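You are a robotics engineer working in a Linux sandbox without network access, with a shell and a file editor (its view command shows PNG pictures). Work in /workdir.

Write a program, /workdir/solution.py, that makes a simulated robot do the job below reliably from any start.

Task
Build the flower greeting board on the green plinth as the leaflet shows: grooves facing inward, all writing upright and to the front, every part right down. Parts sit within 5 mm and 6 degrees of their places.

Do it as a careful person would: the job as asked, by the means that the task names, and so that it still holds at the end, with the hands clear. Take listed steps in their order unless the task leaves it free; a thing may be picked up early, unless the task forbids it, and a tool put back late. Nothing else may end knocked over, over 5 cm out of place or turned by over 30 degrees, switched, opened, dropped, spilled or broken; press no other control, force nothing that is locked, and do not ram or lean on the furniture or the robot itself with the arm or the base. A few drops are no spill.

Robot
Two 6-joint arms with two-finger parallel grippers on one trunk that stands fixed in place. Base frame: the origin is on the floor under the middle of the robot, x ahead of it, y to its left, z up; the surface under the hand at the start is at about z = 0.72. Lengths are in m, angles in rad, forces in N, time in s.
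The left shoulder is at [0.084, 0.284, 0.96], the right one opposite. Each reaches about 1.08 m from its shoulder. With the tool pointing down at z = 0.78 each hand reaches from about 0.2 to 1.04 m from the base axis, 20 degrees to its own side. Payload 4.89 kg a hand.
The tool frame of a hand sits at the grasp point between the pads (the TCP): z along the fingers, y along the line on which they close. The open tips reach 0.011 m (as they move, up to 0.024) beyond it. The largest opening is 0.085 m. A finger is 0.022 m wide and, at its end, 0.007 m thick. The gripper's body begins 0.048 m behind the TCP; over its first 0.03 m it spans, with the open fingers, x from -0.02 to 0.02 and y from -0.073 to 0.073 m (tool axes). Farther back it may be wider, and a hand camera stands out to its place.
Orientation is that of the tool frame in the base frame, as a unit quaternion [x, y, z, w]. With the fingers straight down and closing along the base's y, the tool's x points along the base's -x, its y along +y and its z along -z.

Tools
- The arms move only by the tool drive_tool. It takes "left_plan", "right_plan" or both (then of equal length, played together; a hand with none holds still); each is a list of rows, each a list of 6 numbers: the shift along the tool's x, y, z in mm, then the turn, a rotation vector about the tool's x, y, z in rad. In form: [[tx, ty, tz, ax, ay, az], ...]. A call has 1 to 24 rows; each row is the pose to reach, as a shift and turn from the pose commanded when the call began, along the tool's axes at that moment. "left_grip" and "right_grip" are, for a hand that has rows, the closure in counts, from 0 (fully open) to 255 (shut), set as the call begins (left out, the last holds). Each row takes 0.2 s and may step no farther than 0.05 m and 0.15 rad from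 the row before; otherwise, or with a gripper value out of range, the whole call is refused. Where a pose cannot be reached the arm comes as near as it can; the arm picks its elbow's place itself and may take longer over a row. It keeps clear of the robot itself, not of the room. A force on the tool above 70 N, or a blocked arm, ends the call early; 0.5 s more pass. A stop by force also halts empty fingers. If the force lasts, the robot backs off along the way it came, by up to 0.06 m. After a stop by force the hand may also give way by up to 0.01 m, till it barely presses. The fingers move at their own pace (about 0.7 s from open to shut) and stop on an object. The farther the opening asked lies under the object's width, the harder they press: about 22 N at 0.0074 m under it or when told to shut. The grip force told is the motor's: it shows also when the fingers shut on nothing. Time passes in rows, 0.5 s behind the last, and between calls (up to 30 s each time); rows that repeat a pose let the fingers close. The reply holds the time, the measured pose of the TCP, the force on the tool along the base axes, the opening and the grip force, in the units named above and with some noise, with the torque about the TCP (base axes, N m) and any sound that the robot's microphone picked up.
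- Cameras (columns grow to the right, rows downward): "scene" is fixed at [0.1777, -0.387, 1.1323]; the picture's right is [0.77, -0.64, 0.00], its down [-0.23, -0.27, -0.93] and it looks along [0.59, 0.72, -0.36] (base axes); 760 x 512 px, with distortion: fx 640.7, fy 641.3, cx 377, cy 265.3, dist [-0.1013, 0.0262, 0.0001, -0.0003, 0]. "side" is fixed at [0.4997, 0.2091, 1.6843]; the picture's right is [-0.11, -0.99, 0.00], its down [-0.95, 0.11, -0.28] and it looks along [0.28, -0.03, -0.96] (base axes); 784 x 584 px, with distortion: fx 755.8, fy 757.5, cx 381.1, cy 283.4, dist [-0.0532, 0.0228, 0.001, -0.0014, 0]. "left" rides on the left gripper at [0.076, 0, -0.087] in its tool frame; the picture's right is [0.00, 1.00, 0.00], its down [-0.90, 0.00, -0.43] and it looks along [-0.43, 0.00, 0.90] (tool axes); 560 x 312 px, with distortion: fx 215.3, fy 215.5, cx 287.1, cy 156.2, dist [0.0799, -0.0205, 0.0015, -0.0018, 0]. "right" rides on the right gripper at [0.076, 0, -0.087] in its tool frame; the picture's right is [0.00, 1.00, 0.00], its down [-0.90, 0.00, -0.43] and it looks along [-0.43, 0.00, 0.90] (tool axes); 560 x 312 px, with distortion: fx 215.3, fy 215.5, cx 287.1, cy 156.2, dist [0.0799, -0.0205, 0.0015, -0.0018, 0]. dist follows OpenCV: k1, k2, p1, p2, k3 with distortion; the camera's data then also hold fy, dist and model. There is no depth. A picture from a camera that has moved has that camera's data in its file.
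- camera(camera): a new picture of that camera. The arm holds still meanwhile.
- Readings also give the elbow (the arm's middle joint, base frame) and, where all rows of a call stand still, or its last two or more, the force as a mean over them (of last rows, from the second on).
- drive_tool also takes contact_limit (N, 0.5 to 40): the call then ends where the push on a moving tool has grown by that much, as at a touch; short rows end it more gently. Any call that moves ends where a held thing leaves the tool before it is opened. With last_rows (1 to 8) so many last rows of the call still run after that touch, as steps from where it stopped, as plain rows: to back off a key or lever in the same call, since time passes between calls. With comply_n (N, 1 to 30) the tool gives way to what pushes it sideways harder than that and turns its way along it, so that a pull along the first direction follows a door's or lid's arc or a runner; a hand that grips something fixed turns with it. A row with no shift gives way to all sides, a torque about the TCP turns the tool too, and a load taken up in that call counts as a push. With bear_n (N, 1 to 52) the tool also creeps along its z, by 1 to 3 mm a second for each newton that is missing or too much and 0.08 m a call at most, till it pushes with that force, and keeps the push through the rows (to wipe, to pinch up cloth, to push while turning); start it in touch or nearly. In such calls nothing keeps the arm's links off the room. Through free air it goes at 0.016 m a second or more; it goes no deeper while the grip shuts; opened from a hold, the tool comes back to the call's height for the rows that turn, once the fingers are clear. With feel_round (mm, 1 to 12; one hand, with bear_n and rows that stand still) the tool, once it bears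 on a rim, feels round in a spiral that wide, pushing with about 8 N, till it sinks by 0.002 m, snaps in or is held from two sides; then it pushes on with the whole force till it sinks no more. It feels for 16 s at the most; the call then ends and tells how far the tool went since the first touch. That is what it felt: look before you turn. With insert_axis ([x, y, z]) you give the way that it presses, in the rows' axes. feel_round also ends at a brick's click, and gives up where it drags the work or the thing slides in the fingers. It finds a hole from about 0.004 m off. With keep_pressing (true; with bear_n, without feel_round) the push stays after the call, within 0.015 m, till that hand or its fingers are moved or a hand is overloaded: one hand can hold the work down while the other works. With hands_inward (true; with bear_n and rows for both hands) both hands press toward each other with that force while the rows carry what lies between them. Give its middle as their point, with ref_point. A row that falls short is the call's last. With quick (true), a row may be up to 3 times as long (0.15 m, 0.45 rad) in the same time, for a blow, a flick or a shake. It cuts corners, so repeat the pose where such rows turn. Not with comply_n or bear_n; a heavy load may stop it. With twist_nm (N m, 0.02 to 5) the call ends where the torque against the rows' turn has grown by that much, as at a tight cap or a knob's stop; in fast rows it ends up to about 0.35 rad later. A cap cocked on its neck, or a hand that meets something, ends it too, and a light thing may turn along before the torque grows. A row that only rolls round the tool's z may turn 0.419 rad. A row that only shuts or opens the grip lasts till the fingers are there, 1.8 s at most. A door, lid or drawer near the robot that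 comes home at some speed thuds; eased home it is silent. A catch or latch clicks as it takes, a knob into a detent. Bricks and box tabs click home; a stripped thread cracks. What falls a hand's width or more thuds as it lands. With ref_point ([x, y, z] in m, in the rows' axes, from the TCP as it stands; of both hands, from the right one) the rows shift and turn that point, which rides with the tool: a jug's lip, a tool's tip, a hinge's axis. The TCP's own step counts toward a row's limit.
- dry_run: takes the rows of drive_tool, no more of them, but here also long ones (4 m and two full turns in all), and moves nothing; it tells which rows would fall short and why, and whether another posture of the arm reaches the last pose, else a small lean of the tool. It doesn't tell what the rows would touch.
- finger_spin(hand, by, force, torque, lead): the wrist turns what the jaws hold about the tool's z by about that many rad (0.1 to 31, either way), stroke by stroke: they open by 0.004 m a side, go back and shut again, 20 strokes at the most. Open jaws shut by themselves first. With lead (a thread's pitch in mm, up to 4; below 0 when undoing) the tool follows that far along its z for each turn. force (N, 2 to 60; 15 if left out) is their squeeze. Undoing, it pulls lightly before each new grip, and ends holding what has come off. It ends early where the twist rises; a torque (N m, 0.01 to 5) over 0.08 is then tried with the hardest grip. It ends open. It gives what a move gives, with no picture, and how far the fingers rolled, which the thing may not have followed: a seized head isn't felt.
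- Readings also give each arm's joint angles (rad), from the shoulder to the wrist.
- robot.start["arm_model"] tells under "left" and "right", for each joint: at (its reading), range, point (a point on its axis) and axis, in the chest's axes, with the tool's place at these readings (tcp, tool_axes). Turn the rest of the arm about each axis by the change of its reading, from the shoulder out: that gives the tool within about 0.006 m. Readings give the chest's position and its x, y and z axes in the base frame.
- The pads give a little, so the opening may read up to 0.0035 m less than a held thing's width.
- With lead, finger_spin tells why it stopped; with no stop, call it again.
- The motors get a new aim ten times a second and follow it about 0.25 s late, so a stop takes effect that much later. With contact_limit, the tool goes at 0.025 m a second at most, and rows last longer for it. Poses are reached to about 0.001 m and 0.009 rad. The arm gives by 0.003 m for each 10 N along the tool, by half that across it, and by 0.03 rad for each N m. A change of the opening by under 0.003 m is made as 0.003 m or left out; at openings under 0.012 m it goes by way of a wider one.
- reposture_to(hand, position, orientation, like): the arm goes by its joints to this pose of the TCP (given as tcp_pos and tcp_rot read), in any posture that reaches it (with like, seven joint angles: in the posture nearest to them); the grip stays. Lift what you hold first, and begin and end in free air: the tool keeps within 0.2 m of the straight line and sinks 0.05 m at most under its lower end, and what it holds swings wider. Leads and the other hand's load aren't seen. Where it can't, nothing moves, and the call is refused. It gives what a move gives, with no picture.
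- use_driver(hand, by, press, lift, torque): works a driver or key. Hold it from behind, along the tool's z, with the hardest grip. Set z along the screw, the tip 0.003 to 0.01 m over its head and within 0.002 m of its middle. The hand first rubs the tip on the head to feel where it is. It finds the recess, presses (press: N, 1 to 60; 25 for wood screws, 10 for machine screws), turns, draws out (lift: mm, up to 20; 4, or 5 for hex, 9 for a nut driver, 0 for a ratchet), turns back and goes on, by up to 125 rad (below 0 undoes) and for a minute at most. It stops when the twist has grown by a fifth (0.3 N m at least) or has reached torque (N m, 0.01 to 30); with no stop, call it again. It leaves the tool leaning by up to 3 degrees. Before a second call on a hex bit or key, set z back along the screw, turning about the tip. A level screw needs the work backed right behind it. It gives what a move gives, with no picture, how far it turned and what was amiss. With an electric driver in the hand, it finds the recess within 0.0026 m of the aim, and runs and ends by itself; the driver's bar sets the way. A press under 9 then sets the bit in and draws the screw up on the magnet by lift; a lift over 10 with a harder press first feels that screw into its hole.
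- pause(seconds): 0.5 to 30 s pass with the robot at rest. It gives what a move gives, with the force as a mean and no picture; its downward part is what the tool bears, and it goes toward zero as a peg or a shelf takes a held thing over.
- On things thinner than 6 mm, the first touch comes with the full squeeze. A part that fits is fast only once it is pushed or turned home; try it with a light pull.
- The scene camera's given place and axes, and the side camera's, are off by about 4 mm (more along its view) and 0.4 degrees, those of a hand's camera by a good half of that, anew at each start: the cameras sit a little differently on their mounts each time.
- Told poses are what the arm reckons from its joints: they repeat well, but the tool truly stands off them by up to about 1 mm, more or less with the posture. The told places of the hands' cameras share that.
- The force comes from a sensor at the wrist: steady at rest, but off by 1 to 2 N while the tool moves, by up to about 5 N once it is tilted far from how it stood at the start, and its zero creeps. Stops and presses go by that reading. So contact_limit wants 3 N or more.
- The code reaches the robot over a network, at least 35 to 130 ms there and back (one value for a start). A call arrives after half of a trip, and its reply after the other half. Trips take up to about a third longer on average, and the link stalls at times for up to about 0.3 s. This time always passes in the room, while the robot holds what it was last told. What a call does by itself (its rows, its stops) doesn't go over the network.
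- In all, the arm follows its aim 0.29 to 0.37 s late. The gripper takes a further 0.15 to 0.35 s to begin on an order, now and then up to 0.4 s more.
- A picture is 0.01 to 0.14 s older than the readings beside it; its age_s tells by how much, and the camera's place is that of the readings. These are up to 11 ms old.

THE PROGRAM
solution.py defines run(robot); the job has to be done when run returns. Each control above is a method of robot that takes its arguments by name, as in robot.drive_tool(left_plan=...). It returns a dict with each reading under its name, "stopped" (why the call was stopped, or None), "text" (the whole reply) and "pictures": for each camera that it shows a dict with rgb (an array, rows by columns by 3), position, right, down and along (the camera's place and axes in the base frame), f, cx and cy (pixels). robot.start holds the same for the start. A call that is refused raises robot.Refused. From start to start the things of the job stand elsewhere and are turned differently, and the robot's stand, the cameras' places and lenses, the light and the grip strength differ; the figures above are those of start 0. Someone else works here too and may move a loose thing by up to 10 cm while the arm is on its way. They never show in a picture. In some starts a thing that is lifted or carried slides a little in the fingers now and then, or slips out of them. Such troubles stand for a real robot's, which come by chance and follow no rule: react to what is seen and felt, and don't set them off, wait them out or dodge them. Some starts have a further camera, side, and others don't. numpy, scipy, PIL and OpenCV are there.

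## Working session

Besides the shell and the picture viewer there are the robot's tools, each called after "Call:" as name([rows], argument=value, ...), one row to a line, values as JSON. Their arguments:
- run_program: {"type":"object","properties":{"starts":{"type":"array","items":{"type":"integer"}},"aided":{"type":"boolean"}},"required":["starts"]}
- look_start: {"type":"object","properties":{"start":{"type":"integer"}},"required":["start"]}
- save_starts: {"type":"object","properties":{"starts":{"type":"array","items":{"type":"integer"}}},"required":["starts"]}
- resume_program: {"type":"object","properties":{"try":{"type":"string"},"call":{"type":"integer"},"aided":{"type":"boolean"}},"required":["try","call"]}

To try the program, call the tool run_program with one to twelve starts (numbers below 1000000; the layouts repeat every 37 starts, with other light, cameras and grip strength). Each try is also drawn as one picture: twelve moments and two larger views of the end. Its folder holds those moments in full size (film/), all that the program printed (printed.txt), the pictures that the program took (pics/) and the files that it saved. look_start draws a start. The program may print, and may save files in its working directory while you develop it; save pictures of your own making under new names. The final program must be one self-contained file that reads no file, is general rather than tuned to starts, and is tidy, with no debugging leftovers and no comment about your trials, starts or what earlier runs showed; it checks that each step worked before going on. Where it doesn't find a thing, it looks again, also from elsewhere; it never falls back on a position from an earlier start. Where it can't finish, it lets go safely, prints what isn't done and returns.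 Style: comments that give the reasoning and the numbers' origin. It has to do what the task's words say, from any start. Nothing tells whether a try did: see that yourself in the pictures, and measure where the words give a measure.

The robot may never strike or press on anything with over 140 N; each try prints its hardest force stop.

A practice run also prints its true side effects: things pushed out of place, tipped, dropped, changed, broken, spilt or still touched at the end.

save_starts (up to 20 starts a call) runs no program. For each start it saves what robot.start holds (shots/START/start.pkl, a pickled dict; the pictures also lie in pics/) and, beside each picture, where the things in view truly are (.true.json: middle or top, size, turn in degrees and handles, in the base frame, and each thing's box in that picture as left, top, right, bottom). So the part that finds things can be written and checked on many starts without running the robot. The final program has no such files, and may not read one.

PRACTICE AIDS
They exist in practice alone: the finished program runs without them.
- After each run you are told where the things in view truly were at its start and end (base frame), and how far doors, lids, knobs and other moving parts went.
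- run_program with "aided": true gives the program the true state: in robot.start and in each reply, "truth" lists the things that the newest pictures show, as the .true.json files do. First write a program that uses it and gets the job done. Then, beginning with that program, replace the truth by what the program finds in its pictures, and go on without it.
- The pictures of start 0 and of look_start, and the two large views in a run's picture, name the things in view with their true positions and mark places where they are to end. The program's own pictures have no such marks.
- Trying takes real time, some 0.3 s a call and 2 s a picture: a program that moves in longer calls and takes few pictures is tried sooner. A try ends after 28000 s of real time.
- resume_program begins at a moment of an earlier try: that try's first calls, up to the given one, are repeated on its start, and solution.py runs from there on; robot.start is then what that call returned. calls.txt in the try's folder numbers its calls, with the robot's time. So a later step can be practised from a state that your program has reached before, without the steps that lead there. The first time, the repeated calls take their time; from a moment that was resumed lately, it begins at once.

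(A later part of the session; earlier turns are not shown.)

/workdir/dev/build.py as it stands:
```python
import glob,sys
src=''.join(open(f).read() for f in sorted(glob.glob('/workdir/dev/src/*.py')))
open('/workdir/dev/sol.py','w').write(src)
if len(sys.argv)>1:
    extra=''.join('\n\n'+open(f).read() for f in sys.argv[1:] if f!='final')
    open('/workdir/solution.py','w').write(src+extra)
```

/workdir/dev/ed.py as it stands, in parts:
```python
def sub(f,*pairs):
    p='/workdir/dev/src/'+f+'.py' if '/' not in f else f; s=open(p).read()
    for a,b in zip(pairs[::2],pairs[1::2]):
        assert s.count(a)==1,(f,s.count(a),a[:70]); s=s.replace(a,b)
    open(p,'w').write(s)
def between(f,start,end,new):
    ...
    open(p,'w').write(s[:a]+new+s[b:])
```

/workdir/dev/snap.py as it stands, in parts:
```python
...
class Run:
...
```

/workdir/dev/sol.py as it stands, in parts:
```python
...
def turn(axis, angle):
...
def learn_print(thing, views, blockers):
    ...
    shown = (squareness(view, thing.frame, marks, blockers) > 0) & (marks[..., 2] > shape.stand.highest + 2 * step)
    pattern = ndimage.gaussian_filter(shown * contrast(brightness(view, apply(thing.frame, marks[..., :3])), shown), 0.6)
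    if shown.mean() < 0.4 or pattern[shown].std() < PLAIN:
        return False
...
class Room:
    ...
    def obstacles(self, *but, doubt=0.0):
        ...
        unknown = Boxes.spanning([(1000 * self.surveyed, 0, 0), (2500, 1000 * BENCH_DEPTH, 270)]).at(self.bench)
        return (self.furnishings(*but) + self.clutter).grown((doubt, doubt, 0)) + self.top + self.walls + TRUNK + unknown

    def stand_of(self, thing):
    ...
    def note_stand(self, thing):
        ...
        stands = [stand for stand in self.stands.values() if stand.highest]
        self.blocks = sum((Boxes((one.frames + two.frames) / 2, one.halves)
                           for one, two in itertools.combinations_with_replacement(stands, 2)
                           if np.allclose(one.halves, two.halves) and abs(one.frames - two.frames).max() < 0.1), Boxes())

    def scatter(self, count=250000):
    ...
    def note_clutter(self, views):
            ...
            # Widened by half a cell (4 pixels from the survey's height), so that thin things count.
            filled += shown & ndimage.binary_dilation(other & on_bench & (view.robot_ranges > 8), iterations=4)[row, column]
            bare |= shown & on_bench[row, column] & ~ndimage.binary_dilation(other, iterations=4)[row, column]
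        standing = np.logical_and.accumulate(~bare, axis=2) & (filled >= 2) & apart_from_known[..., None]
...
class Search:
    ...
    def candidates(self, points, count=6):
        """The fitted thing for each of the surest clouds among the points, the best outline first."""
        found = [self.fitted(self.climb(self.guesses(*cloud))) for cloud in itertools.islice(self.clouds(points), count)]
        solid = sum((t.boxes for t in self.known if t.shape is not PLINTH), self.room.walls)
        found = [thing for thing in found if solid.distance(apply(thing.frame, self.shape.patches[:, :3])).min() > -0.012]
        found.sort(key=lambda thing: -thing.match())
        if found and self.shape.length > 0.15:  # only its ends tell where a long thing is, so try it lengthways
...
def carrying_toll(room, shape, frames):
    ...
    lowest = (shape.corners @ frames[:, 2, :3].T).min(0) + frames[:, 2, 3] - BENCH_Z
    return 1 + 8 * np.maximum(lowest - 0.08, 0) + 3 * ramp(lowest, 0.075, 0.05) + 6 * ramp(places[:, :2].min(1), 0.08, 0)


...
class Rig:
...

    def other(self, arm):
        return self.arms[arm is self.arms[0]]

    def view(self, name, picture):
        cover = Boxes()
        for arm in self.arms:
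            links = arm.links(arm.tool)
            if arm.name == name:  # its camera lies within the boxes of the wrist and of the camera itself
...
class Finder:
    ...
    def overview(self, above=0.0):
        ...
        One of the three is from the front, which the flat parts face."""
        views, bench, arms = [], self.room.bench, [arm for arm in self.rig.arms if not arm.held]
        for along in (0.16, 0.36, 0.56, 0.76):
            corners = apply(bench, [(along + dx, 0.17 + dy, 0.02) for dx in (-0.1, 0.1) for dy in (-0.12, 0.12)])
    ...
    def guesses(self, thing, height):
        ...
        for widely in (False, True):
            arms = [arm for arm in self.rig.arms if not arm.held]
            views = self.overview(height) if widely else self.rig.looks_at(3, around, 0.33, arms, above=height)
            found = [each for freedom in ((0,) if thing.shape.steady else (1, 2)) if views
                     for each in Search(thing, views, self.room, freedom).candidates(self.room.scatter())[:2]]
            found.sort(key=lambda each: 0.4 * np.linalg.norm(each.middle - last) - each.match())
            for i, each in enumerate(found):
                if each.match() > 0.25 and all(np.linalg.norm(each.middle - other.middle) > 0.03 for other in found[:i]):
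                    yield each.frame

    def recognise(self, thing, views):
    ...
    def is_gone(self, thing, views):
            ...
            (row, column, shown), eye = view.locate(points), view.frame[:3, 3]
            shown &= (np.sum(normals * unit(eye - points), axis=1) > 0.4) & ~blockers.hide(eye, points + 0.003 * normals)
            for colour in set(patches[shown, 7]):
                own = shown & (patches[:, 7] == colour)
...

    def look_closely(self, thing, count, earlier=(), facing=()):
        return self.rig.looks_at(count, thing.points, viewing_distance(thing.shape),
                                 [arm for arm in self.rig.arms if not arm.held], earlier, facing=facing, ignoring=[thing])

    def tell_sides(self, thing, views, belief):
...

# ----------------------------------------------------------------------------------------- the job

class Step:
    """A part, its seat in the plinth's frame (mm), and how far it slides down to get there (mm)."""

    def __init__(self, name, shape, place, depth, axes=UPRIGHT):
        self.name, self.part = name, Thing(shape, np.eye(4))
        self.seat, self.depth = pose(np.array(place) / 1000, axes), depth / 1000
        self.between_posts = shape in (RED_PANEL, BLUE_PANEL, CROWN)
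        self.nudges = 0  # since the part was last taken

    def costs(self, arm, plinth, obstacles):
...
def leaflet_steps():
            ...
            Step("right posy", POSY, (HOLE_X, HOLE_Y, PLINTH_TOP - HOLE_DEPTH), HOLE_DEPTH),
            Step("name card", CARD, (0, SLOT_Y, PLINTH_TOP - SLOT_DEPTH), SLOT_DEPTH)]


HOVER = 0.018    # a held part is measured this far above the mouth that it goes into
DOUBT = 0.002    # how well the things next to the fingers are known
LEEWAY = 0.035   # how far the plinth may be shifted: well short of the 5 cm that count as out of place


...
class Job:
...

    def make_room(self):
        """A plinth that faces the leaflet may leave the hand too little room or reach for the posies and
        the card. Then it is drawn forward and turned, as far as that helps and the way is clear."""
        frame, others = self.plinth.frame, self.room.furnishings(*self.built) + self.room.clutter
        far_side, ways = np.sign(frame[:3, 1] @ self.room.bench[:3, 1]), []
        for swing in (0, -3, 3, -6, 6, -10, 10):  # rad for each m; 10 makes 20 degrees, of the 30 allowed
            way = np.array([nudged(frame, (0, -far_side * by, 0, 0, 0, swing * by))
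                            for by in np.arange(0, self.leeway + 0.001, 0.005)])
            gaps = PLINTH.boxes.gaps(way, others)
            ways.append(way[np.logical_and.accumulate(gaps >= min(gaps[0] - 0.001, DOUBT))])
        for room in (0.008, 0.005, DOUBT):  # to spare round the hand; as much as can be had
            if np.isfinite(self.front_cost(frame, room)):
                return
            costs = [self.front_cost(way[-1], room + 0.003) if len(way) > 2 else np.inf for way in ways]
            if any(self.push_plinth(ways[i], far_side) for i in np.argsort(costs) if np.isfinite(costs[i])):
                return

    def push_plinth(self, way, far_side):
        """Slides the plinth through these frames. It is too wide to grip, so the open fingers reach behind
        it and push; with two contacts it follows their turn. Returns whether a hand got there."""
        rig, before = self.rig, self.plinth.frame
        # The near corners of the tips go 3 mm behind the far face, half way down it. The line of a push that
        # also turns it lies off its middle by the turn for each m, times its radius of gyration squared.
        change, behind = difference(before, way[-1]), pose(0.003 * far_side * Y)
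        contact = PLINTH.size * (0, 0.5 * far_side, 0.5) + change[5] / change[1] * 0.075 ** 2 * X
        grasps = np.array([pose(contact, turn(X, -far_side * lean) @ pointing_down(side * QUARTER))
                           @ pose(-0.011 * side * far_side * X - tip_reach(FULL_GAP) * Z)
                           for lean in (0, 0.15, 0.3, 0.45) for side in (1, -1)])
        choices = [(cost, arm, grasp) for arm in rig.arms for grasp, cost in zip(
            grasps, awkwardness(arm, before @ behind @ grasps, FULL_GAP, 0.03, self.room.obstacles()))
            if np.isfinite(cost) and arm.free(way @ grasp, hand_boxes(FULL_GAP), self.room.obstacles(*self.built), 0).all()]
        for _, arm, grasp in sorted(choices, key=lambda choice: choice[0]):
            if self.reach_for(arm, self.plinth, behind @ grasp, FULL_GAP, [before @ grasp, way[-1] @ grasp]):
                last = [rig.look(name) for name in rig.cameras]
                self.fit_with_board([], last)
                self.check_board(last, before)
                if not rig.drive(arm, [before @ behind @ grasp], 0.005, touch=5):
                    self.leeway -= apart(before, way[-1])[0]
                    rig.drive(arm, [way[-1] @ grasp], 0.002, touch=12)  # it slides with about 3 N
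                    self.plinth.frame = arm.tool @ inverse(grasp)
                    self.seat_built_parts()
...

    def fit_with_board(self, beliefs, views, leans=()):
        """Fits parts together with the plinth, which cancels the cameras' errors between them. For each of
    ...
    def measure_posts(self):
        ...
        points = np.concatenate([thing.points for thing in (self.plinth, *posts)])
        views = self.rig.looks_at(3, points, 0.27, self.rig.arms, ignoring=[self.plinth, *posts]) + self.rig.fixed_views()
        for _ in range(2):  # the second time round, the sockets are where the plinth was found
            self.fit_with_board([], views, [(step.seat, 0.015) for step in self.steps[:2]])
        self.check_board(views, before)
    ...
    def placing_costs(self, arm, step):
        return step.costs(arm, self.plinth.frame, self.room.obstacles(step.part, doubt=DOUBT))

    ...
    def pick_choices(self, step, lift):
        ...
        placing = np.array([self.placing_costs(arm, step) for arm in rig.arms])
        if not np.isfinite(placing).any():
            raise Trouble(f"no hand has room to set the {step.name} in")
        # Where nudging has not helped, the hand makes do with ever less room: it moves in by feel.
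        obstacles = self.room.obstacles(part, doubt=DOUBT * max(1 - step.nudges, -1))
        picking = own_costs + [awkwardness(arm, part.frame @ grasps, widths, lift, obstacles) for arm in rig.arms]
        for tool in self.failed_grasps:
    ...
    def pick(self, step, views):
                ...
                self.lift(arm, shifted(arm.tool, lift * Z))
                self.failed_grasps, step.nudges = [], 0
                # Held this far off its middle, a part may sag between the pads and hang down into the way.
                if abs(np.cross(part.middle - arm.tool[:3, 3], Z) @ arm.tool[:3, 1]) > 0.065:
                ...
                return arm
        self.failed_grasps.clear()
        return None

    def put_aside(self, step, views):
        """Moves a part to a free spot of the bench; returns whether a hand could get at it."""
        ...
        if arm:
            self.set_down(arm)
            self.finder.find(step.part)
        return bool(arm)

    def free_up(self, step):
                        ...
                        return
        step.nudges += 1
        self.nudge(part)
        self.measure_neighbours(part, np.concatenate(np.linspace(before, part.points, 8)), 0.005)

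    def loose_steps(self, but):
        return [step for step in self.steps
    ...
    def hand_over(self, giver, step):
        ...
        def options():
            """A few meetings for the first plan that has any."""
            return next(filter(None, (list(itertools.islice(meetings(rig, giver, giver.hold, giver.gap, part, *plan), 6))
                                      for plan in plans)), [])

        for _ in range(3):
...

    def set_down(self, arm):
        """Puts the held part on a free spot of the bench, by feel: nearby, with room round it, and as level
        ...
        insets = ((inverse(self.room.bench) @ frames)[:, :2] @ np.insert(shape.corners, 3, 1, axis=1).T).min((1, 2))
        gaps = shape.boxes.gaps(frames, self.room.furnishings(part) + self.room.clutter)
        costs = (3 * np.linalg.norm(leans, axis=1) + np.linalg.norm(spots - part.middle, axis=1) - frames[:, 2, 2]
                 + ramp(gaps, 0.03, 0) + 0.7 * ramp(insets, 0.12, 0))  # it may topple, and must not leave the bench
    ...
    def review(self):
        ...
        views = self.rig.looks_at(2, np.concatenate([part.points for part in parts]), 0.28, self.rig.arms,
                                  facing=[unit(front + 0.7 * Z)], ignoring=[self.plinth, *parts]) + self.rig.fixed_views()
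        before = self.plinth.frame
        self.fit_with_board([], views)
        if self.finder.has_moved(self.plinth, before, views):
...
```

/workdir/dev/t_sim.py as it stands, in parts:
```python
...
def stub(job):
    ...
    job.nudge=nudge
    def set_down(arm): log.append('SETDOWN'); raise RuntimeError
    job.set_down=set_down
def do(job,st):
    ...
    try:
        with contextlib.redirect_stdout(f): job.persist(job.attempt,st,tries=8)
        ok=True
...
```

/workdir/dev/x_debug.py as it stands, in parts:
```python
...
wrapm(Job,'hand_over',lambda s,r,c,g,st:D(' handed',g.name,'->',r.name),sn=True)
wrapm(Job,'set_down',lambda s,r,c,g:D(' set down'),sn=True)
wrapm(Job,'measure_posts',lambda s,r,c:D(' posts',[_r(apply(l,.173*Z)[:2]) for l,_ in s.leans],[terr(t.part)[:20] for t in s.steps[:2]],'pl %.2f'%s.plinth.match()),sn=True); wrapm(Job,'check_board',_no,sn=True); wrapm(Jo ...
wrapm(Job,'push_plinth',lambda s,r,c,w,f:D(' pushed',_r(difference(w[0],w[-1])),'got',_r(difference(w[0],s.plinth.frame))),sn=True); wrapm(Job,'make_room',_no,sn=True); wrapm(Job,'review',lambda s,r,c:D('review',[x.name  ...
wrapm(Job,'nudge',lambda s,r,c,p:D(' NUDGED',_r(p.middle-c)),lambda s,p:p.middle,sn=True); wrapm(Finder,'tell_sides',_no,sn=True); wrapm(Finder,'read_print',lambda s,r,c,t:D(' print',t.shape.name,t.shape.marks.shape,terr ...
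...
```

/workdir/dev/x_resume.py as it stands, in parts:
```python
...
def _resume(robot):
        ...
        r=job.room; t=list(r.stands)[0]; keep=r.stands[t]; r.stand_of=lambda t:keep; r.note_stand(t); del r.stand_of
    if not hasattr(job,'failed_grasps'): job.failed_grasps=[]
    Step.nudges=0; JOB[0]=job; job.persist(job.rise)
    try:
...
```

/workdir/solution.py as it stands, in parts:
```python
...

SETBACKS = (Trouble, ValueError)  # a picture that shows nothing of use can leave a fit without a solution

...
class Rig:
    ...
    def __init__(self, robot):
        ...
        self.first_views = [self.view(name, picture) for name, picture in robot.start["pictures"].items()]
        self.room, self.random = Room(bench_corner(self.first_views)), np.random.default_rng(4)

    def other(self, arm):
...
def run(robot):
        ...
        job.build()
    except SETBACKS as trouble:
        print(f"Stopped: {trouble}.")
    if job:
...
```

```bash
cd /workdir/dev; export PYTHONPATH=.:$PYTHONPATH; python - <<'EOF'
from ed import *
sub('50_fit','''    pattern = ndimage.gaussian_filter(shown * contrast(brightness(view, apply(thing.frame, marks[..., :3])), shown), 0.6)
''','''    seen = contrast(brightness(view, apply(thing.frame, marks[..., :3])), shown)
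    pattern = ndimage.gaussian_filter(shown * seen, 0.6)
''')
sub('60_room','''        return (self.furnishings(*but) + self.clutter).grown((doubt, doubt, 0)) + self.top + self.walls + TRUNK + unknown
''','''        on_bench = (self.furnishings(*but) + self.clutter).grown((doubt, doubt, 0))
        return on_bench + self.top + self.walls + TRUNK + unknown
''','''            filled += shown & ndimage.binary_dilation(other & on_bench & (view.robot_ranges > 8), iterations=4)[row, column]
''','''            strange = ndimage.binary_dilation(other & on_bench & (view.robot_ranges > 8), iterations=4)
            filled += shown & strange[row, column]
''','''        self.blocks = sum((Boxes((one.frames + two.frames) / 2, one.halves)
                           for one, two in itertools.combinations_with_replacement(stands, 2)
                           if np.allclose(one.halves, two.halves) and abs(one.frames - two.frames).max() < 0.1), Boxes())
''','''        pairs = [(one, two) for one, two in itertools.combinations_with_replacement(stands, 2)
                 if np.allclose(one.halves, two.halves) and abs(one.frames - two.frames).max() < 0.1]
        self.blocks = sum((Boxes((one.frames + two.frames) / 2, one.halves) for one, two in pairs), Boxes())
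''','''        found = [self.fitted(self.climb(self.guesses(*cloud))) for cloud in itertools.islice(self.clouds(points), count)]
''','''        clouds = itertools.islice(self.clouds(points), count)
        found = [self.fitted(self.climb(self.guesses(*cloud))) for cloud in clouds]
''','''        found = [thing for thing in found if solid.distance(apply(thing.frame, self.shape.patches[:, :3])).min() > -0.012]
''','''        found = [thing for thing in found  # none may be sunk deep into something else
                 if solid.distance(apply(thing.frame, self.shape.patches[:, :3])).min() > -0.012]
''')
sub('70_arm','''    return 1 + 8 * np.maximum(lowest - 0.08, 0) + 3 * ramp(lowest, 0.075, 0.05) + 6 * ramp(places[:, :2].min(1), 0.08, 0)
''','''    inset = places[:, :2].min(1)
    return 1 + 8 * np.maximum(lowest - 0.08, 0) + 3 * ramp(lowest, 0.075, 0.05) + 6 * ramp(inset, 0.08, 0)
''')
sub('85_find','''            for i, each in enumerate(found):
                if each.match() > 0.25 and all(np.linalg.norm(each.middle - other.middle) > 0.03 for other in found[:i]):
''','''            for i, each in enumerate(found):
                is_new = all(np.linalg.norm(each.middle - other.middle) > 0.03 for other in found[:i])
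                if is_new and each.match() > 0.25:
''','''            shown &= (np.sum(normals * unit(eye - points), axis=1) > 0.4) & ~blockers.hide(eye, points + 0.003 * normals)
''','''            shown &= np.sum(normals * unit(eye - points), axis=1) > 0.4
            shown &= ~blockers.hide(eye, points + 0.003 * normals)
''','''        return self.rig.looks_at(count, thing.points, viewing_distance(thing.shape),
                                 [arm for arm in self.rig.arms if not arm.held], earlier, facing=facing, ignoring=[thing])
''','''        return self.rig.looks_at(count, thing.points, viewing_distance(thing.shape), self.rig.empty_arms,
                                 facing=facing, ignoring=[thing])
''','def look_closely(self, thing, count, earlier=(), facing=()):','def look_closely(self, thing, count, facing=()):',
'''        views, bench, arms = [], self.room.bench, [arm for arm in self.rig.arms if not arm.held]
''','''        views, bench, arms = [], self.room.bench, self.rig.empty_arms
''','''            arms = [arm for arm in self.rig.arms if not arm.held]
            views = self.overview(height) if widely else self.rig.looks_at(3, around, 0.33, arms, above=height)
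''','''            views = (self.overview(height) if widely else
                     self.rig.looks_at(3, around, 0.33, self.rig.empty_arms, above=height))
''')
sub('70_arm','''    def other(self, arm):
        return self.arms[arm is self.arms[0]]
''','''    def other(self, arm):
        return self.arms[arm is self.arms[0]]

    @property
    def empty_arms(self):
        return [arm for arm in self.arms if not arm.held]
''')
sub('90_job','''        choices = [(cost, arm, grasp) for arm in rig.arms for grasp, cost in zip(
            grasps, awkwardness(arm, before @ behind @ grasps, FULL_GAP, 0.03, self.room.obstacles()))
            if np.isfinite(cost) and arm.free(way @ grasp, hand_boxes(FULL_GAP), self.room.obstacles(*self.built), 0).all()]
''','''        others, choices = self.room.obstacles(*self.built), []
        for arm in rig.arms:
            costs = awkwardness(arm, before @ behind @ grasps, FULL_GAP, 0.03, self.room.obstacles())
            choices += [(cost, arm, grasp) for grasp, cost in zip(grasps, costs)
                        if np.isfinite(cost) and arm.free(way @ grasp, hand_boxes(FULL_GAP), others, 0).all()]
''','''        views = self.rig.looks_at(3, points, 0.27, self.rig.arms, ignoring=[self.plinth, *posts]) + self.rig.fixed_views()
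''','''        views = self.rig.looks_at(3, points, 0.27, self.rig.arms, ignoring=[self.plinth, *posts])
        views += self.rig.fixed_views()
''','''            return next(filter(None, (list(itertools.islice(meetings(rig, giver, giver.hold, giver.gap, part, *plan), 6))
                                      for plan in plans)), [])
''','''            found = (meetings(rig, giver, giver.hold, giver.gap, part, *plan) for plan in plans)
            return next(filter(None, (list(itertools.islice(each, 6)) for each in found)), [])
''','''                                  facing=[unit(front + 0.7 * Z)], ignoring=[self.plinth, *parts]) + self.rig.fixed_views()
''','''                                  facing=[unit(front + 0.7 * Z)], ignoring=[self.plinth, *parts])
        views += self.rig.fixed_views()
''')
EOF
awk 'length>120{print FILENAME":"FNR": "length}' src/*.py; grep -n "wrap(\|look_closely(" src/*.py; grep -n "wrap(" *.py | grep -v "^sol.py" | head -3; python -c "import pyflakes" ; python -c "import pycodestyle"; python -c "import pylint"; cat cross_a.txt cross_b.txt | wc -l;  cat cross_a.txt cross_b.txt | grep -E "FAIL|\{|blind" | cut -c1-300
```

```text
src/10_base.py:90:def wrap(angle):
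src/85_find.py:107:    def look_closely(self, thing, count, facing=()):
src/85_find.py:122:            views += self.look_closely(thing, 1, facing=normals)
src/85_find.py:131:            views += self.look_closely(thing, 1, facing=[-thing.frame[:3, 1]])
src/85_find.py:143:            views = self.look_closely(thing, 3)
src/90_job.py:437:        views = [self.rig.look(arm.name)] + self.finder.look_closely(part, 2)
xlib.py:40:def wrap(a): return (a+np.pi)%(2*np.pi)-np.pi
xlib.py:47:    y0=heading(a.h,a.p)+wrap(yawof(a.R)-heading(a.h,a.p)); y1=heading(a.h,p)+wrap(yaw-heading(a.h,p))
18Traceback (most recent call last):
  File "<string>", line 1, in <module>
    import pyflakes
ModuleNotFoundError: No module named 'pyflakes'
Traceback (most recent call last):
  File "<string>", line 1, in <module>
    import pycodestyle
ModuleNotFoundError: No module named 'pycodestyle'
Traceback (most recent call last):
  File "<string>", line 1, in <module>
    import pylint
ModuleNotFoundError: No module named 'pylint'
```

```bash
cd /workdir/dev; export PYTHONPATH=.:$PYTHONPATH; python - <<'EOF'
from ed import *
sub('10_base','''def wrap(angle):
    return (angle + np.pi) % (2 * np.pi) - np.pi


''','')
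EOF
cat > lint.py <<'EOF'
import ast,glob,re,collections,builtins,symtable
src=''.join(open(f).read() for f in sorted(glob.glob('/workdir/dev/src/*.py'))); tree=ast.parse(src)
names=collections.Counter(n.id for n in ast.walk(tree) if isinstance(n,ast.Name) and isinstance(n.ctx,ast.Load))
attrs=collections.Counter(n.attr for n in ast.walk(tree) if isinstance(n,ast.Attribute) and isinstance(n.ctx,ast.Load))
top=set()
for n in tree.body:
    for t in ([n.name] if isinstance(n,(ast.FunctionDef,ast.ClassDef)) else [(a.asname or a.name) for a in n.names] if isinstance(n,(ast.Import,ast.ImportFrom)) else [x.id for x in ast.walk(n) if isinstance(x,ast.Name) and isinstance(x.ctx,ast.Store)]):
        top.add(t)
        if not names[t]: print('unused top',t)
    if isinstance(n,ast.ClassDef):
        for m in n.body:
            if isinstance(m,ast.FunctionDef) and not m.name.startswith('__') and not attrs[m.name]: print('unused method',n.name,m.name)
for n in ast.walk(tree):
    if isinstance(n,ast.Attribute) and isinstance(n.ctx,ast.Store) and not attrs[n.attr]: print('unused attr',n.attr)
    if isinstance(n,ast.FunctionDef):
        ld={x.id for x in ast.walk(n) if isinstance(x,ast.Name) and isinstance(x.ctx,ast.Load)}
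        st={x.id for x in ast.walk(n) if isinstance(x,ast.Name) and isinstance(x.ctx,ast.Store)}|{a.arg for a in n.args.args}
        for v in st-ld-{'_','self','cls'}: print('unused local',n.name,v)
def walk(t):
    for s in t.get_symbols():
        if s.is_global() and s.is_referenced() and s.get_name() not in top and not hasattr(builtins,s.get_name()): print('undefined',t.get_name(),s.get_name())
    for c in t.get_children(): walk(c)
walk(symtable.symtable(src,'s','exec'))
for i,l in enumerate(src.splitlines()):
    if len(l)>120 or l!=l.rstrip(): print('line',i+1,len(l))
EOF
python lint.py; sleep 500; cat cross_a.txt cross_b.txt | wc -l;  cat cross_a.txt cross_b.txt | grep -E "FAIL|\{|blind" | cut -c1-300; tail -n2 cross_b.txt | cut -c1-250
```

```text
unused top run
unused local side_scores score
unused attr lengths
18
3 a14 b9 bench(947 170 -135) pl(353 246 178) r0/18 r7/18 r0/5 r22/5>l99/5>r11/5 r0/32 r22/34 r22/34 r22/64 PUSHED[ 35. -20.]
5 a8 b30 bench(549 490 -89) pl(303 237 -5) l0/18 l0/18 l7/5 l7/5 l0/32 l22/34 l22/34 r22/64
```

```bash
cd /workdir/dev; ps aux | grep t_cross | head; tail -n3 cross_a.txt | cut -c1-250; grep -n "lengths" src/50_fit.py
```

```text
agent    14544  0.0  0.0   7696  3268 ?        S    01:43   0:00 timeout 3000 python t_cross.py range(0,120,2)
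agent    14546  0.0  0.0   7696  3232 ?        S    01:43   0:00 timeout 3000 python t_cross.py range(1,120,2)
agent    14661  0.0  0.0   4320  2656 ?        S    02:03   0:00 grep t_cross
24 a27 b1 bench(600 490 -89) pl(311 221 -5) l0/18 l7/18 l7/5 l7/5 l0/32 r30/34 l22/34 r22/64
26 a24 b0 bench(549 540 -89) pl(392 242 169) r0/18 l0/18 l7/5 l0/5 r0/32 r22/34 l22/34 l22/64 PUSHED[ 35. -20.]
28 a29 b26 bench(549 490 -89) pl(385 208 -9) l0/18 l0/18 l7/5 l7/5 r0/32 r22/34 r22/34 r22/64
24:        self.points, self.lengths = rows[:, :3], np.linalg.norm(rows[:, 3:6], axis=1)
```

```bash
cd /workdir/dev; export PYTHONPATH=.:$PYTHONPATH OMP_NUM_THREADS=1 OPENBLAS_NUM_THREADS=1; pkill -f t_cross; python - <<'EOF'
from ed import *
sub('50_fit',"self.points, self.lengths = rows[:, :3], np.linalg.norm(rows[:, 3:6], axis=1)","self.points = rows[:, :3]")
EOF
python build.py; cat > t_one.py <<'EOF'
from t_cross import *
from t_case import top
n=int(sys.argv[1]); job,name=made(n); print(name,flush=True); stub(job); cv2.imwrite('/workdir/dev/top%d.png'%n,top(job))
for st in job.steps:
    t0=time.process_time()
    try: job.attempt(st); r='ok'
    except (S.Trouble,RuntimeError) as t: r='FAIL %s'%t
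    print(st.name,r,job.log,'%.0fs'%(time.process_time()-t0),flush=True); job.log.clear()
    for a in job.rig.arms: a.held=None
    job.done.append(st); job.seat_built_parts()
EOF
(timeout 500 python t_one.py 7 > o7.txt 2>&1 &); timeout 500 python t_one.py 30 > o30.txt 2>&1; sleep 20; cat o7.txt o30.txt
```

```text
7 a33 b19 bench(600 490 -89) pl(285 236 -177)
left post ok ['l0/18'] 45s
right post ok ['l7/18'] 51s
red panel ok ['l7/5'] 47s
blue panel ok ['l7/5'] 49s
crown ok ['l0/32'] 47s
left posy FAIL no hand has room to set the left posy in [] 47s
30 a10 b25 bench(600 490 -89) pl(353 214 176)
left post ok ['r0/18'] 32s
right post ok ['l14/18'] 40s
red panel ok ['l7/5'] 36s
blue panel ok ['l7/5'] 34s
crown ok ['l0/32'] 35s
left posy ok ['r45/34'] 41s
right posy ok ['l22/34'] 39s
name card FAIL no hand has room to set the name card in [] 36s
```

```bash
cd /workdir/dev; export PYTHONPATH=.:$PYTHONPATH OMP_NUM_THREADS=1 OPENBLAS_NUM_THREADS=1; pkill -f t_one; cat > t_grid.py <<'EOF'
from t_cross import *
from t_case import top
n=int(sys.argv[1]); job,name=made(n); print(name,flush=True); p=job.plinth.frame; B=job.room.bench
others=job.room.furnishings(job.plinth)+job.room.clutter
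def each(frame,doubt):
    board=sum((step.part.shape.boxes.at(step.seat) for step in job.steps[:5]),S.PLINTH.boxes).at(frame)
    ob=job.room.obstacles(job.plinth,*(step.part for step in job.steps),doubt=doubt)+board.grown((doubt,doubt,0))
    return ''.join('x' if any(np.isfinite(st.costs(arm,frame,ob)).any() for arm in job.rig.arms) else '.' for st in job.steps[5:])
for dx,dy in ((0,0),(0,-.02),(0,-.035),(0,-.045),(.03,-.03),(-.03,-.03),(.045,0)):
    row=[]
    for a in (-27,-20,-10,0,10,20,27):
        f=S.shifted(p@S.pose(axes=S.turn(S.Z,np.radians(a))),B[:3,:3]@(dx,dy,0))
        row.append(each(f,.002)+('!' if S.PLINTH.boxes.gaps(f[None],others)[0]<.002 else ' '))
    print(dx,dy,'\t',' '.join(row),flush=True)
EOF
(timeout 550 python t_grid.py 7 > o7.txt 2>&1 &); timeout 550 python t_grid.py 30 > o30.txt 2>&1; sleep 25; cat o7.txt o30.txt
```

```text
7 a33 b19 bench(600 490 -89) pl(285 236 -177)
0 0 	 x..! x..  x..  ...  .x.  xxx! .xx!
0 -0.02 	 x.x  xxx  xx.  .x.  xxx! xxx! xxx!
0 -0.035 	 xxx! xxx  xx.! xx.! xxx! xxx! xxx!
0 -0.045 	 xxx! xxx! xx.! xx.! xxx! xxx! xxx!
0.03 -0.03 	 x.x  xx.  xx.  .xx! xxx! xxx! xxx!
-0.03 -0.03 	 xxx! xxx  xx.  xx.! xxx! xxx! xxx!
0.045 0 	 x..! x..  x..  .x.  .x.  .xx! .xx!
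30 a10 b25 bench(600 490 -89) pl(353 214 176)
0 0 	 xx.! x..! x..  xx.  .xx! xxx! xxx!
0 -0.02 	 xxx! xxx! xx.! xx.! xxx! xxx! xxx!
0 -0.035 	 xxx! xxx! xx.! xx.! xxx! xxx! xxx!
0 -0.045 	 xxx! xxx! xx.! xx.! xxx! xxx! xxx!
0.03 -0.03 	 xxx! xxx! xx.! xx.! xxx! xxx! xxx!
-0.03 -0.03 	 xxx! xxx! xx.! xx.! xxx! xxx! xxx!
0.045 0 	 xx.! xx.! x..! xx.! .x.! .x.! xxx!
```

```bash
cd /workdir/dev; export PYTHONPATH=.:$PYTHONPATH OMP_NUM_THREADS=1 OPENBLAS_NUM_THREADS=1; sed -e 's/^for dx,dy in .*/for dx,dy,d in ((0,0,0),(0,0,-.002),(0,-.02,.005),(0,-.035,.005),(0,-.035,0)):/' -e 's/each(f,.002)/each(f,d)/' -e 's/print(dx,dy,/print(dx,dy,d,/' t_grid.py > t_grid2.py; (timeout 550 python t_grid2.py 7 > o7.txt 2>&1 &); timeout 550 python t_grid2.py 30 > o30.txt 2>&1; sleep 15; cat o7.txt o30.txt; python -c "
import cv2,numpy as np
cv2.imwrite('/workdir/v.png',cv2.resize(np.hstack([cv2.imread('top7.png'),cv2.imread('top30.png')]),None,fx=.7,fy=.7,interpolation=cv2.INTER_AREA))"
```

```text
7 a33 b19 bench(600 490 -89) pl(285 236 -177)
0 0 0 	 x.x! x.x  x..  ...  .xx  xxx! xxx!
0 0 -0.002 	 x.x! x.x  x..  ...  .xx  xxx! xxx!
0 -0.02 0.005 	 x.x  x.x  xx.  .x.  xxx! xxx! xxx!
0 -0.035 0.005 	 x.x! x.x  xx.! xx.! xxx! xxx! xxx!
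0 -0.035 0 	 xxx! xxx  xx.! xx.! xxx! xxx! xxx!
30 a10 b25 bench(600 490 -89) pl(353 214 176)
0 0 0 	 xxx! x.x! x..  xx.  xxx! xxx! xxx!
0 0 -0.002 	 xxx! x.x! xx.  xx.  xxx! xxx! xxx!
0 -0.02 0.005 	 x.x! x.x! xx.! xx.! xxx! xxx! xxx!
0 -0.035 0.005 	 x.x! x.x! xx.! xx.! xxx! xxx! xxx!
0 -0.035 0 	 xxx! xxx! xx.! xx.! xxx! xxx! xxx!
```

View /workdir/v.png

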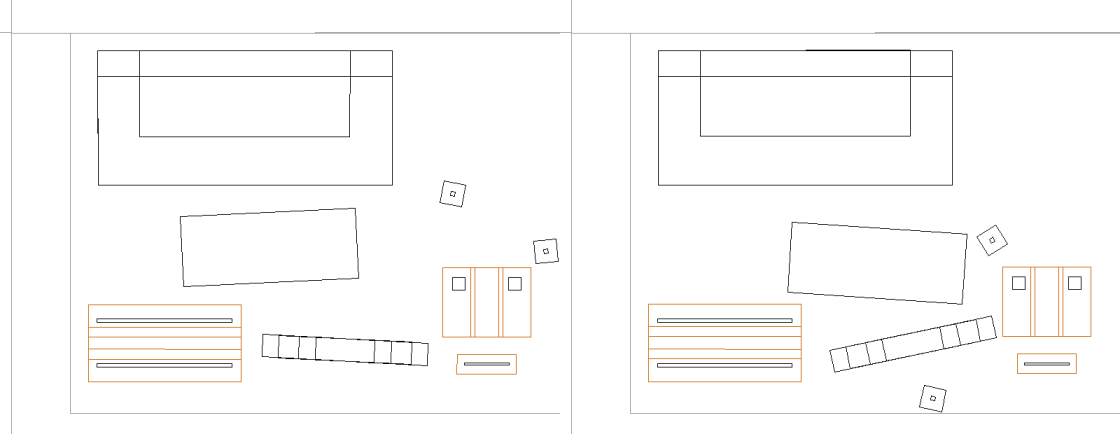

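```bash
cd /workdir/dev; export PYTHONPATH=.:$PYTHONPATH OMP_NUM_THREADS=1 OPENBLAS_NUM_THREADS=1; cp -r src src_bak_$(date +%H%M); python - <<'EOF'
from ed import *
between('90_job','    def make_room(self):','    def fit_with_board(','''    def make_room(self):
        """A plinth that faces the leaflet may leave the hand too little room or reach for the posies and
        the card. Then it is drawn forward and turned, as far as that helps; if need be, after the loose parts
        have been taken out of its way. A push misses its aim by some 3 mm."""
        frame, loose = self.plinth.frame, [step for step in self.loose_steps() if not self.room.in_block(step.part)]
        far_side = np.sign(frame[:3, 1] @ self.room.bench[:3, 1])
        # As much room to spare round the hand as can be had.
        for room, movable in ((0.008, []), (0.005, []), (DOUBT, []), (DOUBT, loose), (0, loose)):
            if np.isfinite(self.front_cost(frame, room)):
                return
            moving, pushes = [*self.built, *(step.part for step in movable)], []
            for swing in (0, -3, 3, -6, 6, -10, 10):  # rad for each m; 10 makes 20 degrees, of the 30 allowed
                way = np.array([nudged(frame, (0, -far_side * by, 0, 0, 0, swing * by))
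                                for by in np.arange(0, self.leeway + 0.001, 0.005)])
                gaps = PLINTH.boxes.gaps(way, self.room.furnishings(*moving) + self.room.clutter)
                way = way[np.logical_and.accumulate(gaps >= min(gaps[0] - 0.001, DOUBT))]
                choices = len(way) > 2 and self.push_choices(way, far_side, self.room.obstacles(*moving))
                if choices and np.isfinite(cost := self.front_cost(way[-1], room + 0.003)):
                    pushes.append((cost, way, choices))
            for _, way, choices in sorted(pushes, key=lambda push: push[0]):
                swept = sum((PLINTH.boxes.at(each) for each in way), Boxes())
                in_the_way = (step for step in movable if PLINTH.boxes.gaps(way, step.part.boxes).min() < DOUBT)
                if all(self.put_aside(step, self.finder.find(step.part), swept) for step in in_the_way):
                    if any(self.push_plinth(way, far_side, arm, grasp) for _, arm, grasp in choices):
                        return

    def push_choices(self, way, far_side, others):
        """How the plinth can be slid through these frames, as (cost, arm, grasp), the cheapest first. It is too
        wide to grip, so the open fingers reach behind it and push; with two contacts it follows their turn."""
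        # The near corners of the tips come half way down the far face, 3 mm behind it. The line of a push that
        # also turns it lies off its middle by the turn for each m, times its radius of gyration squared.
        change, behind, choices = difference(way[0], way[-1]), way[0] @ pose(0.003 * far_side * Y), []
        contact = PLINTH.size * (0, 0.5 * far_side, 0.5) + change[5] / change[1] * 0.075 ** 2 * X
        grasps = np.array([pose(contact, turn(X, -far_side * lean) @ pointing_down(side * QUARTER))
                           @ pose(-0.011 * side * far_side * X - tip_reach(FULL_GAP) * Z)
                           for lean in (0, 0.15, 0.3, 0.45) for side in (1, -1)])
        for arm in self.rig.arms:
            costs = awkwardness(arm, behind @ grasps, FULL_GAP, 0.03, self.room.obstacles())
            choices += [(cost, arm, grasp) for grasp, cost in zip(grasps, costs)
                        if np.isfinite(cost) and arm.free(way @ grasp, hand_boxes(FULL_GAP), others, 0).all()]
        return sorted(choices, key=lambda choice: choice[0])

    def push_plinth(self, way, far_side, arm, grasp):
        """Returns whether the hand got there."""
        rig, before, behind = self.rig, self.plinth.frame, pose(0.003 * far_side * Y) @ grasp
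        if not self.reach_for(arm, self.plinth, behind, FULL_GAP, [before @ grasp, way[-1] @ grasp]):
            return False
        last = [rig.look(name) for name in rig.cameras]
        self.fit_with_board([], last)
        self.check_board(last, before)
        if not rig.drive(arm, [before @ behind], 0.005, touch=5):
            self.leeway -= apart(before, way[-1])[0]
            rig.drive(arm, [way[-1] @ grasp], 0.002, touch=12)  # it slides with about 3 N
            self.plinth.frame = arm.tool @ inverse(grasp)
            self.seat_built_parts()
        off = shifted(arm.tool, 0.004 * far_side * before[:3, 1])
        rig.drive(arm, [off, drawn_back(off)], 0.01)
        self.find_plinth()
        return True

''')
sub('90_job','pushes = [*self.built, *(step.part for step in movable)], []','options = [*self.built, *(step.part for step in movable)], []','pushes.append((cost','options.append((cost','sorted(pushes, key=lambda push: push[0])','sorted(options, key=lambda option: option[0])',
'''        self.nudges = 0  # since the part was last taken
''','''        self.doubt = DOUBT  # the room kept round the hand; lowered where there is no other way
''','''        # Where nudging has not helped, the hand makes do with ever less room: it moves in by feel.
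        obstacles = self.room.obstacles(part, doubt=DOUBT * max(1 - step.nudges, -1))
''','''        obstacles = self.room.obstacles(part, doubt=step.doubt)
''','''                self.failed_grasps, step.nudges = [], 0
''','''                self.failed_grasps.clear()
''','''        step.nudges += 1
''','''        step.doubt = max(step.doubt - DOUBT, -DOUBT)  # the hand may graze things, since it moves in by feel
''','self.room.obstacles(step.part, doubt=DOUBT))','self.room.obstacles(step.part, doubt=max(step.doubt, 0)))',
'''        if not np.isfinite(placing).any():
''','''        if not np.isfinite(placing).any():
            step.doubt = min(step.doubt, 0)
''','def put_aside(self, step, views):','def put_aside(self, step, views, avoid=Boxes()):','''            self.set_down(arm)
            self.finder.find(step.part)
''','''            self.set_down(arm, avoid)
            self.finder.find(step.part)
''','def set_down(self, arm):','def set_down(self, arm, avoid=Boxes()):','self.room.furnishings(part) + self.room.clutter)\n        costs = (3','self.room.furnishings(part) + self.room.clutter + avoid)\n        costs = (3',
'def loose_steps(self, but):','def loose_steps(self, but=None):',
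'''# ----------------------------------------------------------------------------------------- the job

''','''# ----------------------------------------------------------------------------------------- the job

HOVER = 0.018    # a held part is measured this far above the mouth that it goes into
DOUBT = 0.002    # how well the things next to the fingers are known
LEEWAY = 0.035   # how far the plinth may be shifted: well short of the 5 cm that count as out of place


''','''SLOT_DEPTH)]


HOVER = 0.018    # a held part is measured this far above the mouth that it goes into
DOUBT = 0.002    # how well the things next to the fingers are known
LEEWAY = 0.035   # how far the plinth may be shifted: well short of the 5 cm that count as out of place
''','''SLOT_DEPTH)]
''')
sub('/workdir/dev/t_sim.py',"    def set_down(arm): log.append('SETDOWN'); raise RuntimeError\n","    sd=job.set_down\n    def set_down(arm,*a):\n        log.append('SETDOWN')\n        if not a or not len(a[0].frames): raise RuntimeError\n        part=arm.held; sd(arm,*a); part.frame=S.shifted(part.frame,.01*S.Z)\n")
sub('/workdir/dev/x_debug.py',"lambda s,r,c,w,f:D(' pushed'","lambda s,r,c,w,*a:D(' pushed',r","lambda s,r,c,g:D(' set down')","lambda s,r,c,*a:D(' set down')")
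sub('/workdir/dev/x_resume.py',"Step.nudges=0;","Step.doubt=DOUBT;")
sub('/workdir/dev/snap.py',"        if not hasattr(job,'failed_grasps')","        S.Step.doubt=S.DOUBT\n        if not hasattr(job,'failed_grasps')")
EOF
python lint.py; python build.py; (timeout 570 python t_cross.py "[7]" > o7.txt 2>&1 &); timeout 570 python t_cross.py "[30]" > o30.txt 2>&1;  timeout 300 python t_sim.py plain 29; cat o7.txt o30.txt
```

```text
unused top run
unused local side_scores score
29 l7/18 l0/18 l7/5 l7/5 l0/32 l29/34 l22/34 l22/64 PUSHED[ 35. -20.]
7 a33 b19 bench(600 490 -89) pl(285 236 -177) r0/18(102s) l7/18 l7/5 l14/5 l0/32 r30/34 l22/34 l18/64 PUSHED[ 35. -20.]
30 a10 b25 bench(600 490 -89) pl(353 214 176) l0/32>SETDOWN>r0/18(72s) l14/18 l7/5 l7/5 l5/32 r30/34 l15/34 l18/64 PUSHED[ 35. -20.]
```

```bash
cd /workdir/dev; export PYTHONPATH=.:$PYTHONPATH OMP_NUM_THREADS=1 OPENBLAS_NUM_THREADS=1; sed -i 's/tries=8)/tries=4)/' t_sim.py; (timeout 3400 python t_cross.py "range(32,140,2)" > cross_a.txt 2>&1 &) ; timeout 3400 python t_cross.py "range(9,140,2)" > cross_b.txt 2>&1; sleep 5; echo finished
```

```text
Still running in the background as job /tmp/bash_jobs.1000/da7c4a6541f5 (pid 14903).
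```

```bash
cd /workdir/dev; pgrep -fa t_cross | wc -l; cat cross_a.txt cross_b.txt | wc -l;  cat cross_a.txt cross_b.txt | grep -E "FAIL|\{|blind|PUSH|>|Error" | cut -c1-300
```

```text
4
80
64 a29 b16 bench(549 490 -89) pl(334 217 168) r0/18(77s) l0/18(78s) l7/5(74s) l7/5(86s) r0/32(59s) l22/34(51s) l22/34 l26/64 PUSHED[ 35. -20.]
66 a18 b23 bench(700 -77 -135) pl(378 258 7) r0/18 r0/18 r7/5 r0/5 r0/32 r22/34 r22/34 r7/64>l91/3>r72/64
68 a12 b9 bench(947 170 -135) pl(322 204 -17) r14/18 r0/18 r22/5 r14/5 r0/32 r52/34>blind l22/34 l26/64
82 a30 b35 bench(700 -77 -135) pl(307 225 6) r0/18 r0/18 r7/5 r0/5 r0/32 r22/34>blind r22/34 r18/64>l92/3>r35/64
84 a11 b20 bench(600 490 -89) pl(399 240 -8) l0/18 r0/18>l49/18 l7/5 l7/5 l0/32 r29/34 r22/34 l22/64
94 a28 b33 bench(600 590 -89) pl(348 218 -179) l0/34>SETDOWN>r0/18 l0/18 l7/5 l0/5 l0/32 l22/34 l22/34 l22/64 PUSHED[ 35. -20.]
96 a24 b35 bench(700 -77 -135) pl(285 227 -10) r0/18 r0/18 r7/5 r0/5 r0/32 r22/34>blind r22/34 r18/64>l99/3>r50/64>blind
98 a14 b32 bench(700 -77 -135) pl(317 231 8) r0/18 r0/18 r7/5 r0/5 r0/32 r22/34>blind r22/34 r18/64>l92/3>r35/64
102 a36 b25 bench(600 490 -89) pl(301 234 173) r0/18(84s) l14/18 l7/5 l7/5 l0/32 l22/34 l30/34 l18/64 PUSHED[ 35. -20.]
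106 a34 b1 bench(600 490 -89) pl(281 230 172) l0/32>SETDOWN>r0/18(79s) l7/18 l7/5 l7/5 l0/32 r30/34 r14/34>l76/34>r52/6>l101/34 l18/64 PUSHED[ 30. -17.]
15 a11 b34 bench(549 490 -89) pl(300 227 178) r0/18 l0/18 l7/5 l7/5 r0/32 r29/34 l29/34 l26/64 PUSHED[ 35. -20.]
27 a14 b23 bench(700 -77 -135) pl(280 208 -2) r0/18 r0/18 r7/5 r0/5 r0/32 r22/34>blind r22/34 r18/64>l99/3>r50/64>blind
37 a34 b17 bench(549 490 -89) pl(338 222 -178) r0/18 l0/18 l7/5 l7/5 l0/32 l22/34 r0/34>l90/34>r97/6>l43/34 l7/64>r83/3>l80/64
39 a11 b35 bench(700 -77 -135) pl(284 261 3) r0/18 r0/18 r7/5 r0/5 r0/32 r22/34>blind r22/34 r18/64>l92/3>r36/64>blind
47 a2 b9 bench(947 170 -135) pl(282 238 -2) r30/18 r0/18 r22/5 r14/5 r0/32 r37/34>blind r22/34 r22/64
49 a3 b33 bench(600 590 -89) pl(333 242 173) l7/18 l0/18 l7/5 l0/5 l0/32 r30/34 l30/34 l18/64 PUSHED[ 35. -20.]
55 a7 b20 bench(600 490 -89) pl(353 223 -13) l0/18 r0/18>l98/18 l7/5 l7/5 l0/32 l22/34 r22/34 l22/64
63 a35 b33 bench(600 590 -89) pl(308 233 163) l7/18 l0/18 l7/5 l0/5 l0/32 l22/34 l22/34 l22/64 PUSHED[35. -6.]
69 a22 b34 bench(549 490 -89) pl(322 235 -176) r0/18(40s) l0/18 l7/5 l7/5 r0/32 l22/34 r14/34>l82/34>r47/6>l86/34 l7/64>r83/3>l80/64 PUSHED[20.  0.]
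71 a21 b5 bench(600 490 -89) pl(311 243 -179) l0/18(105s) l7/18(107s) l7/5(108s) l7/5(107s) l0/32  FAIL {{'no hand has room to set the left posy in'}}(50s) l22/34  FAIL {{'no hand has room to set the name card in'}}(41s)
73 a11 b20 bench(600 490 -89) pl(322 216 177) l0/32>SETDOWN>r0/18(60s) l7/18 l7/5 l7/5 l27/32 r22/34 r52/34 l18/64 PUSHED[ 35. -20.]
77 a31 b3 bench(549 490 -89) pl(280 237 179) r0/18(39s) l0/18 l7/5 l0/5 l0/32 l15/34 l22/34 l18/64 PUSHED[15.  5.]
```

```bash
cd /workdir/dev; export PYTHONPATH=.:$PYTHONPATH; pkill -f t_cross; cat cross_a.txt cross_b.txt | wc -l;  cat cross_a.txt cross_b.txt | grep -c FAIL; python - <<'EOF'
from ed import *
sub('10_base','''SETBACKS = (Trouble, ValueError)  # a picture that shows nothing of use can leave a fit without a solution''',
'''SETBACKS = (Trouble, ValueError, LookupError)  # a picture that shows nothing of use can leave a fit without a result''')
sub('70_arm','''        self.room, self.random = Room(bench_corner(self.first_views)), np.random.default_rng(4)
''','''        self.room, self.random = Room(self.find_bench()), np.random.default_rng(4)

    def find_bench(self):
        """The bench's frame. If too little of it shows, the hands look again from higher up."""
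        for _ in range(2):
            with contextlib.suppress(Trouble):
                return bench_corner(self.first_views)
            for arm in self.arms:
                self.drive(arm, [shifted(arm.tool, 0.08 * Z)], 0.005, touch=5)
            self.first_views += [self.look(name) for name in self.cameras]
        return bench_corner(self.first_views)
''')
sub('90_job','''    except SETBACKS as trouble:
        print(f"Stopped: {trouble}.")''','''    except Exception as trouble:  # whatever it was, the hands must not be left holding a part
        print(f"Stopped: {trouble}.")''')
EOF
python lint.py; python build.py final; grep -n -i -E "start [0-9]|layout|trial|practice|truth|debug|earlier run|was seen|turned out|runs? show" ../solution.py; grep -n "print(" ../solution.py; wc -l ../solution.py
```

```text
80
1
unused top run
unused local side_scores score
885:        """Drops the clutter that has turned out to be this thing."""
762:def learn_print(thing, views, blockers):
1605:    def read_print(self, thing):
1613:            if learn_print(thing, views, blockers):
2296:                print(f"{trouble}; trying again")
2350:        print(f"Stopped: {trouble}.")
2355:    print(f"Not done: {', '.join(missing)}." if missing else "The board is built.")
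2355 ../solution.py
```

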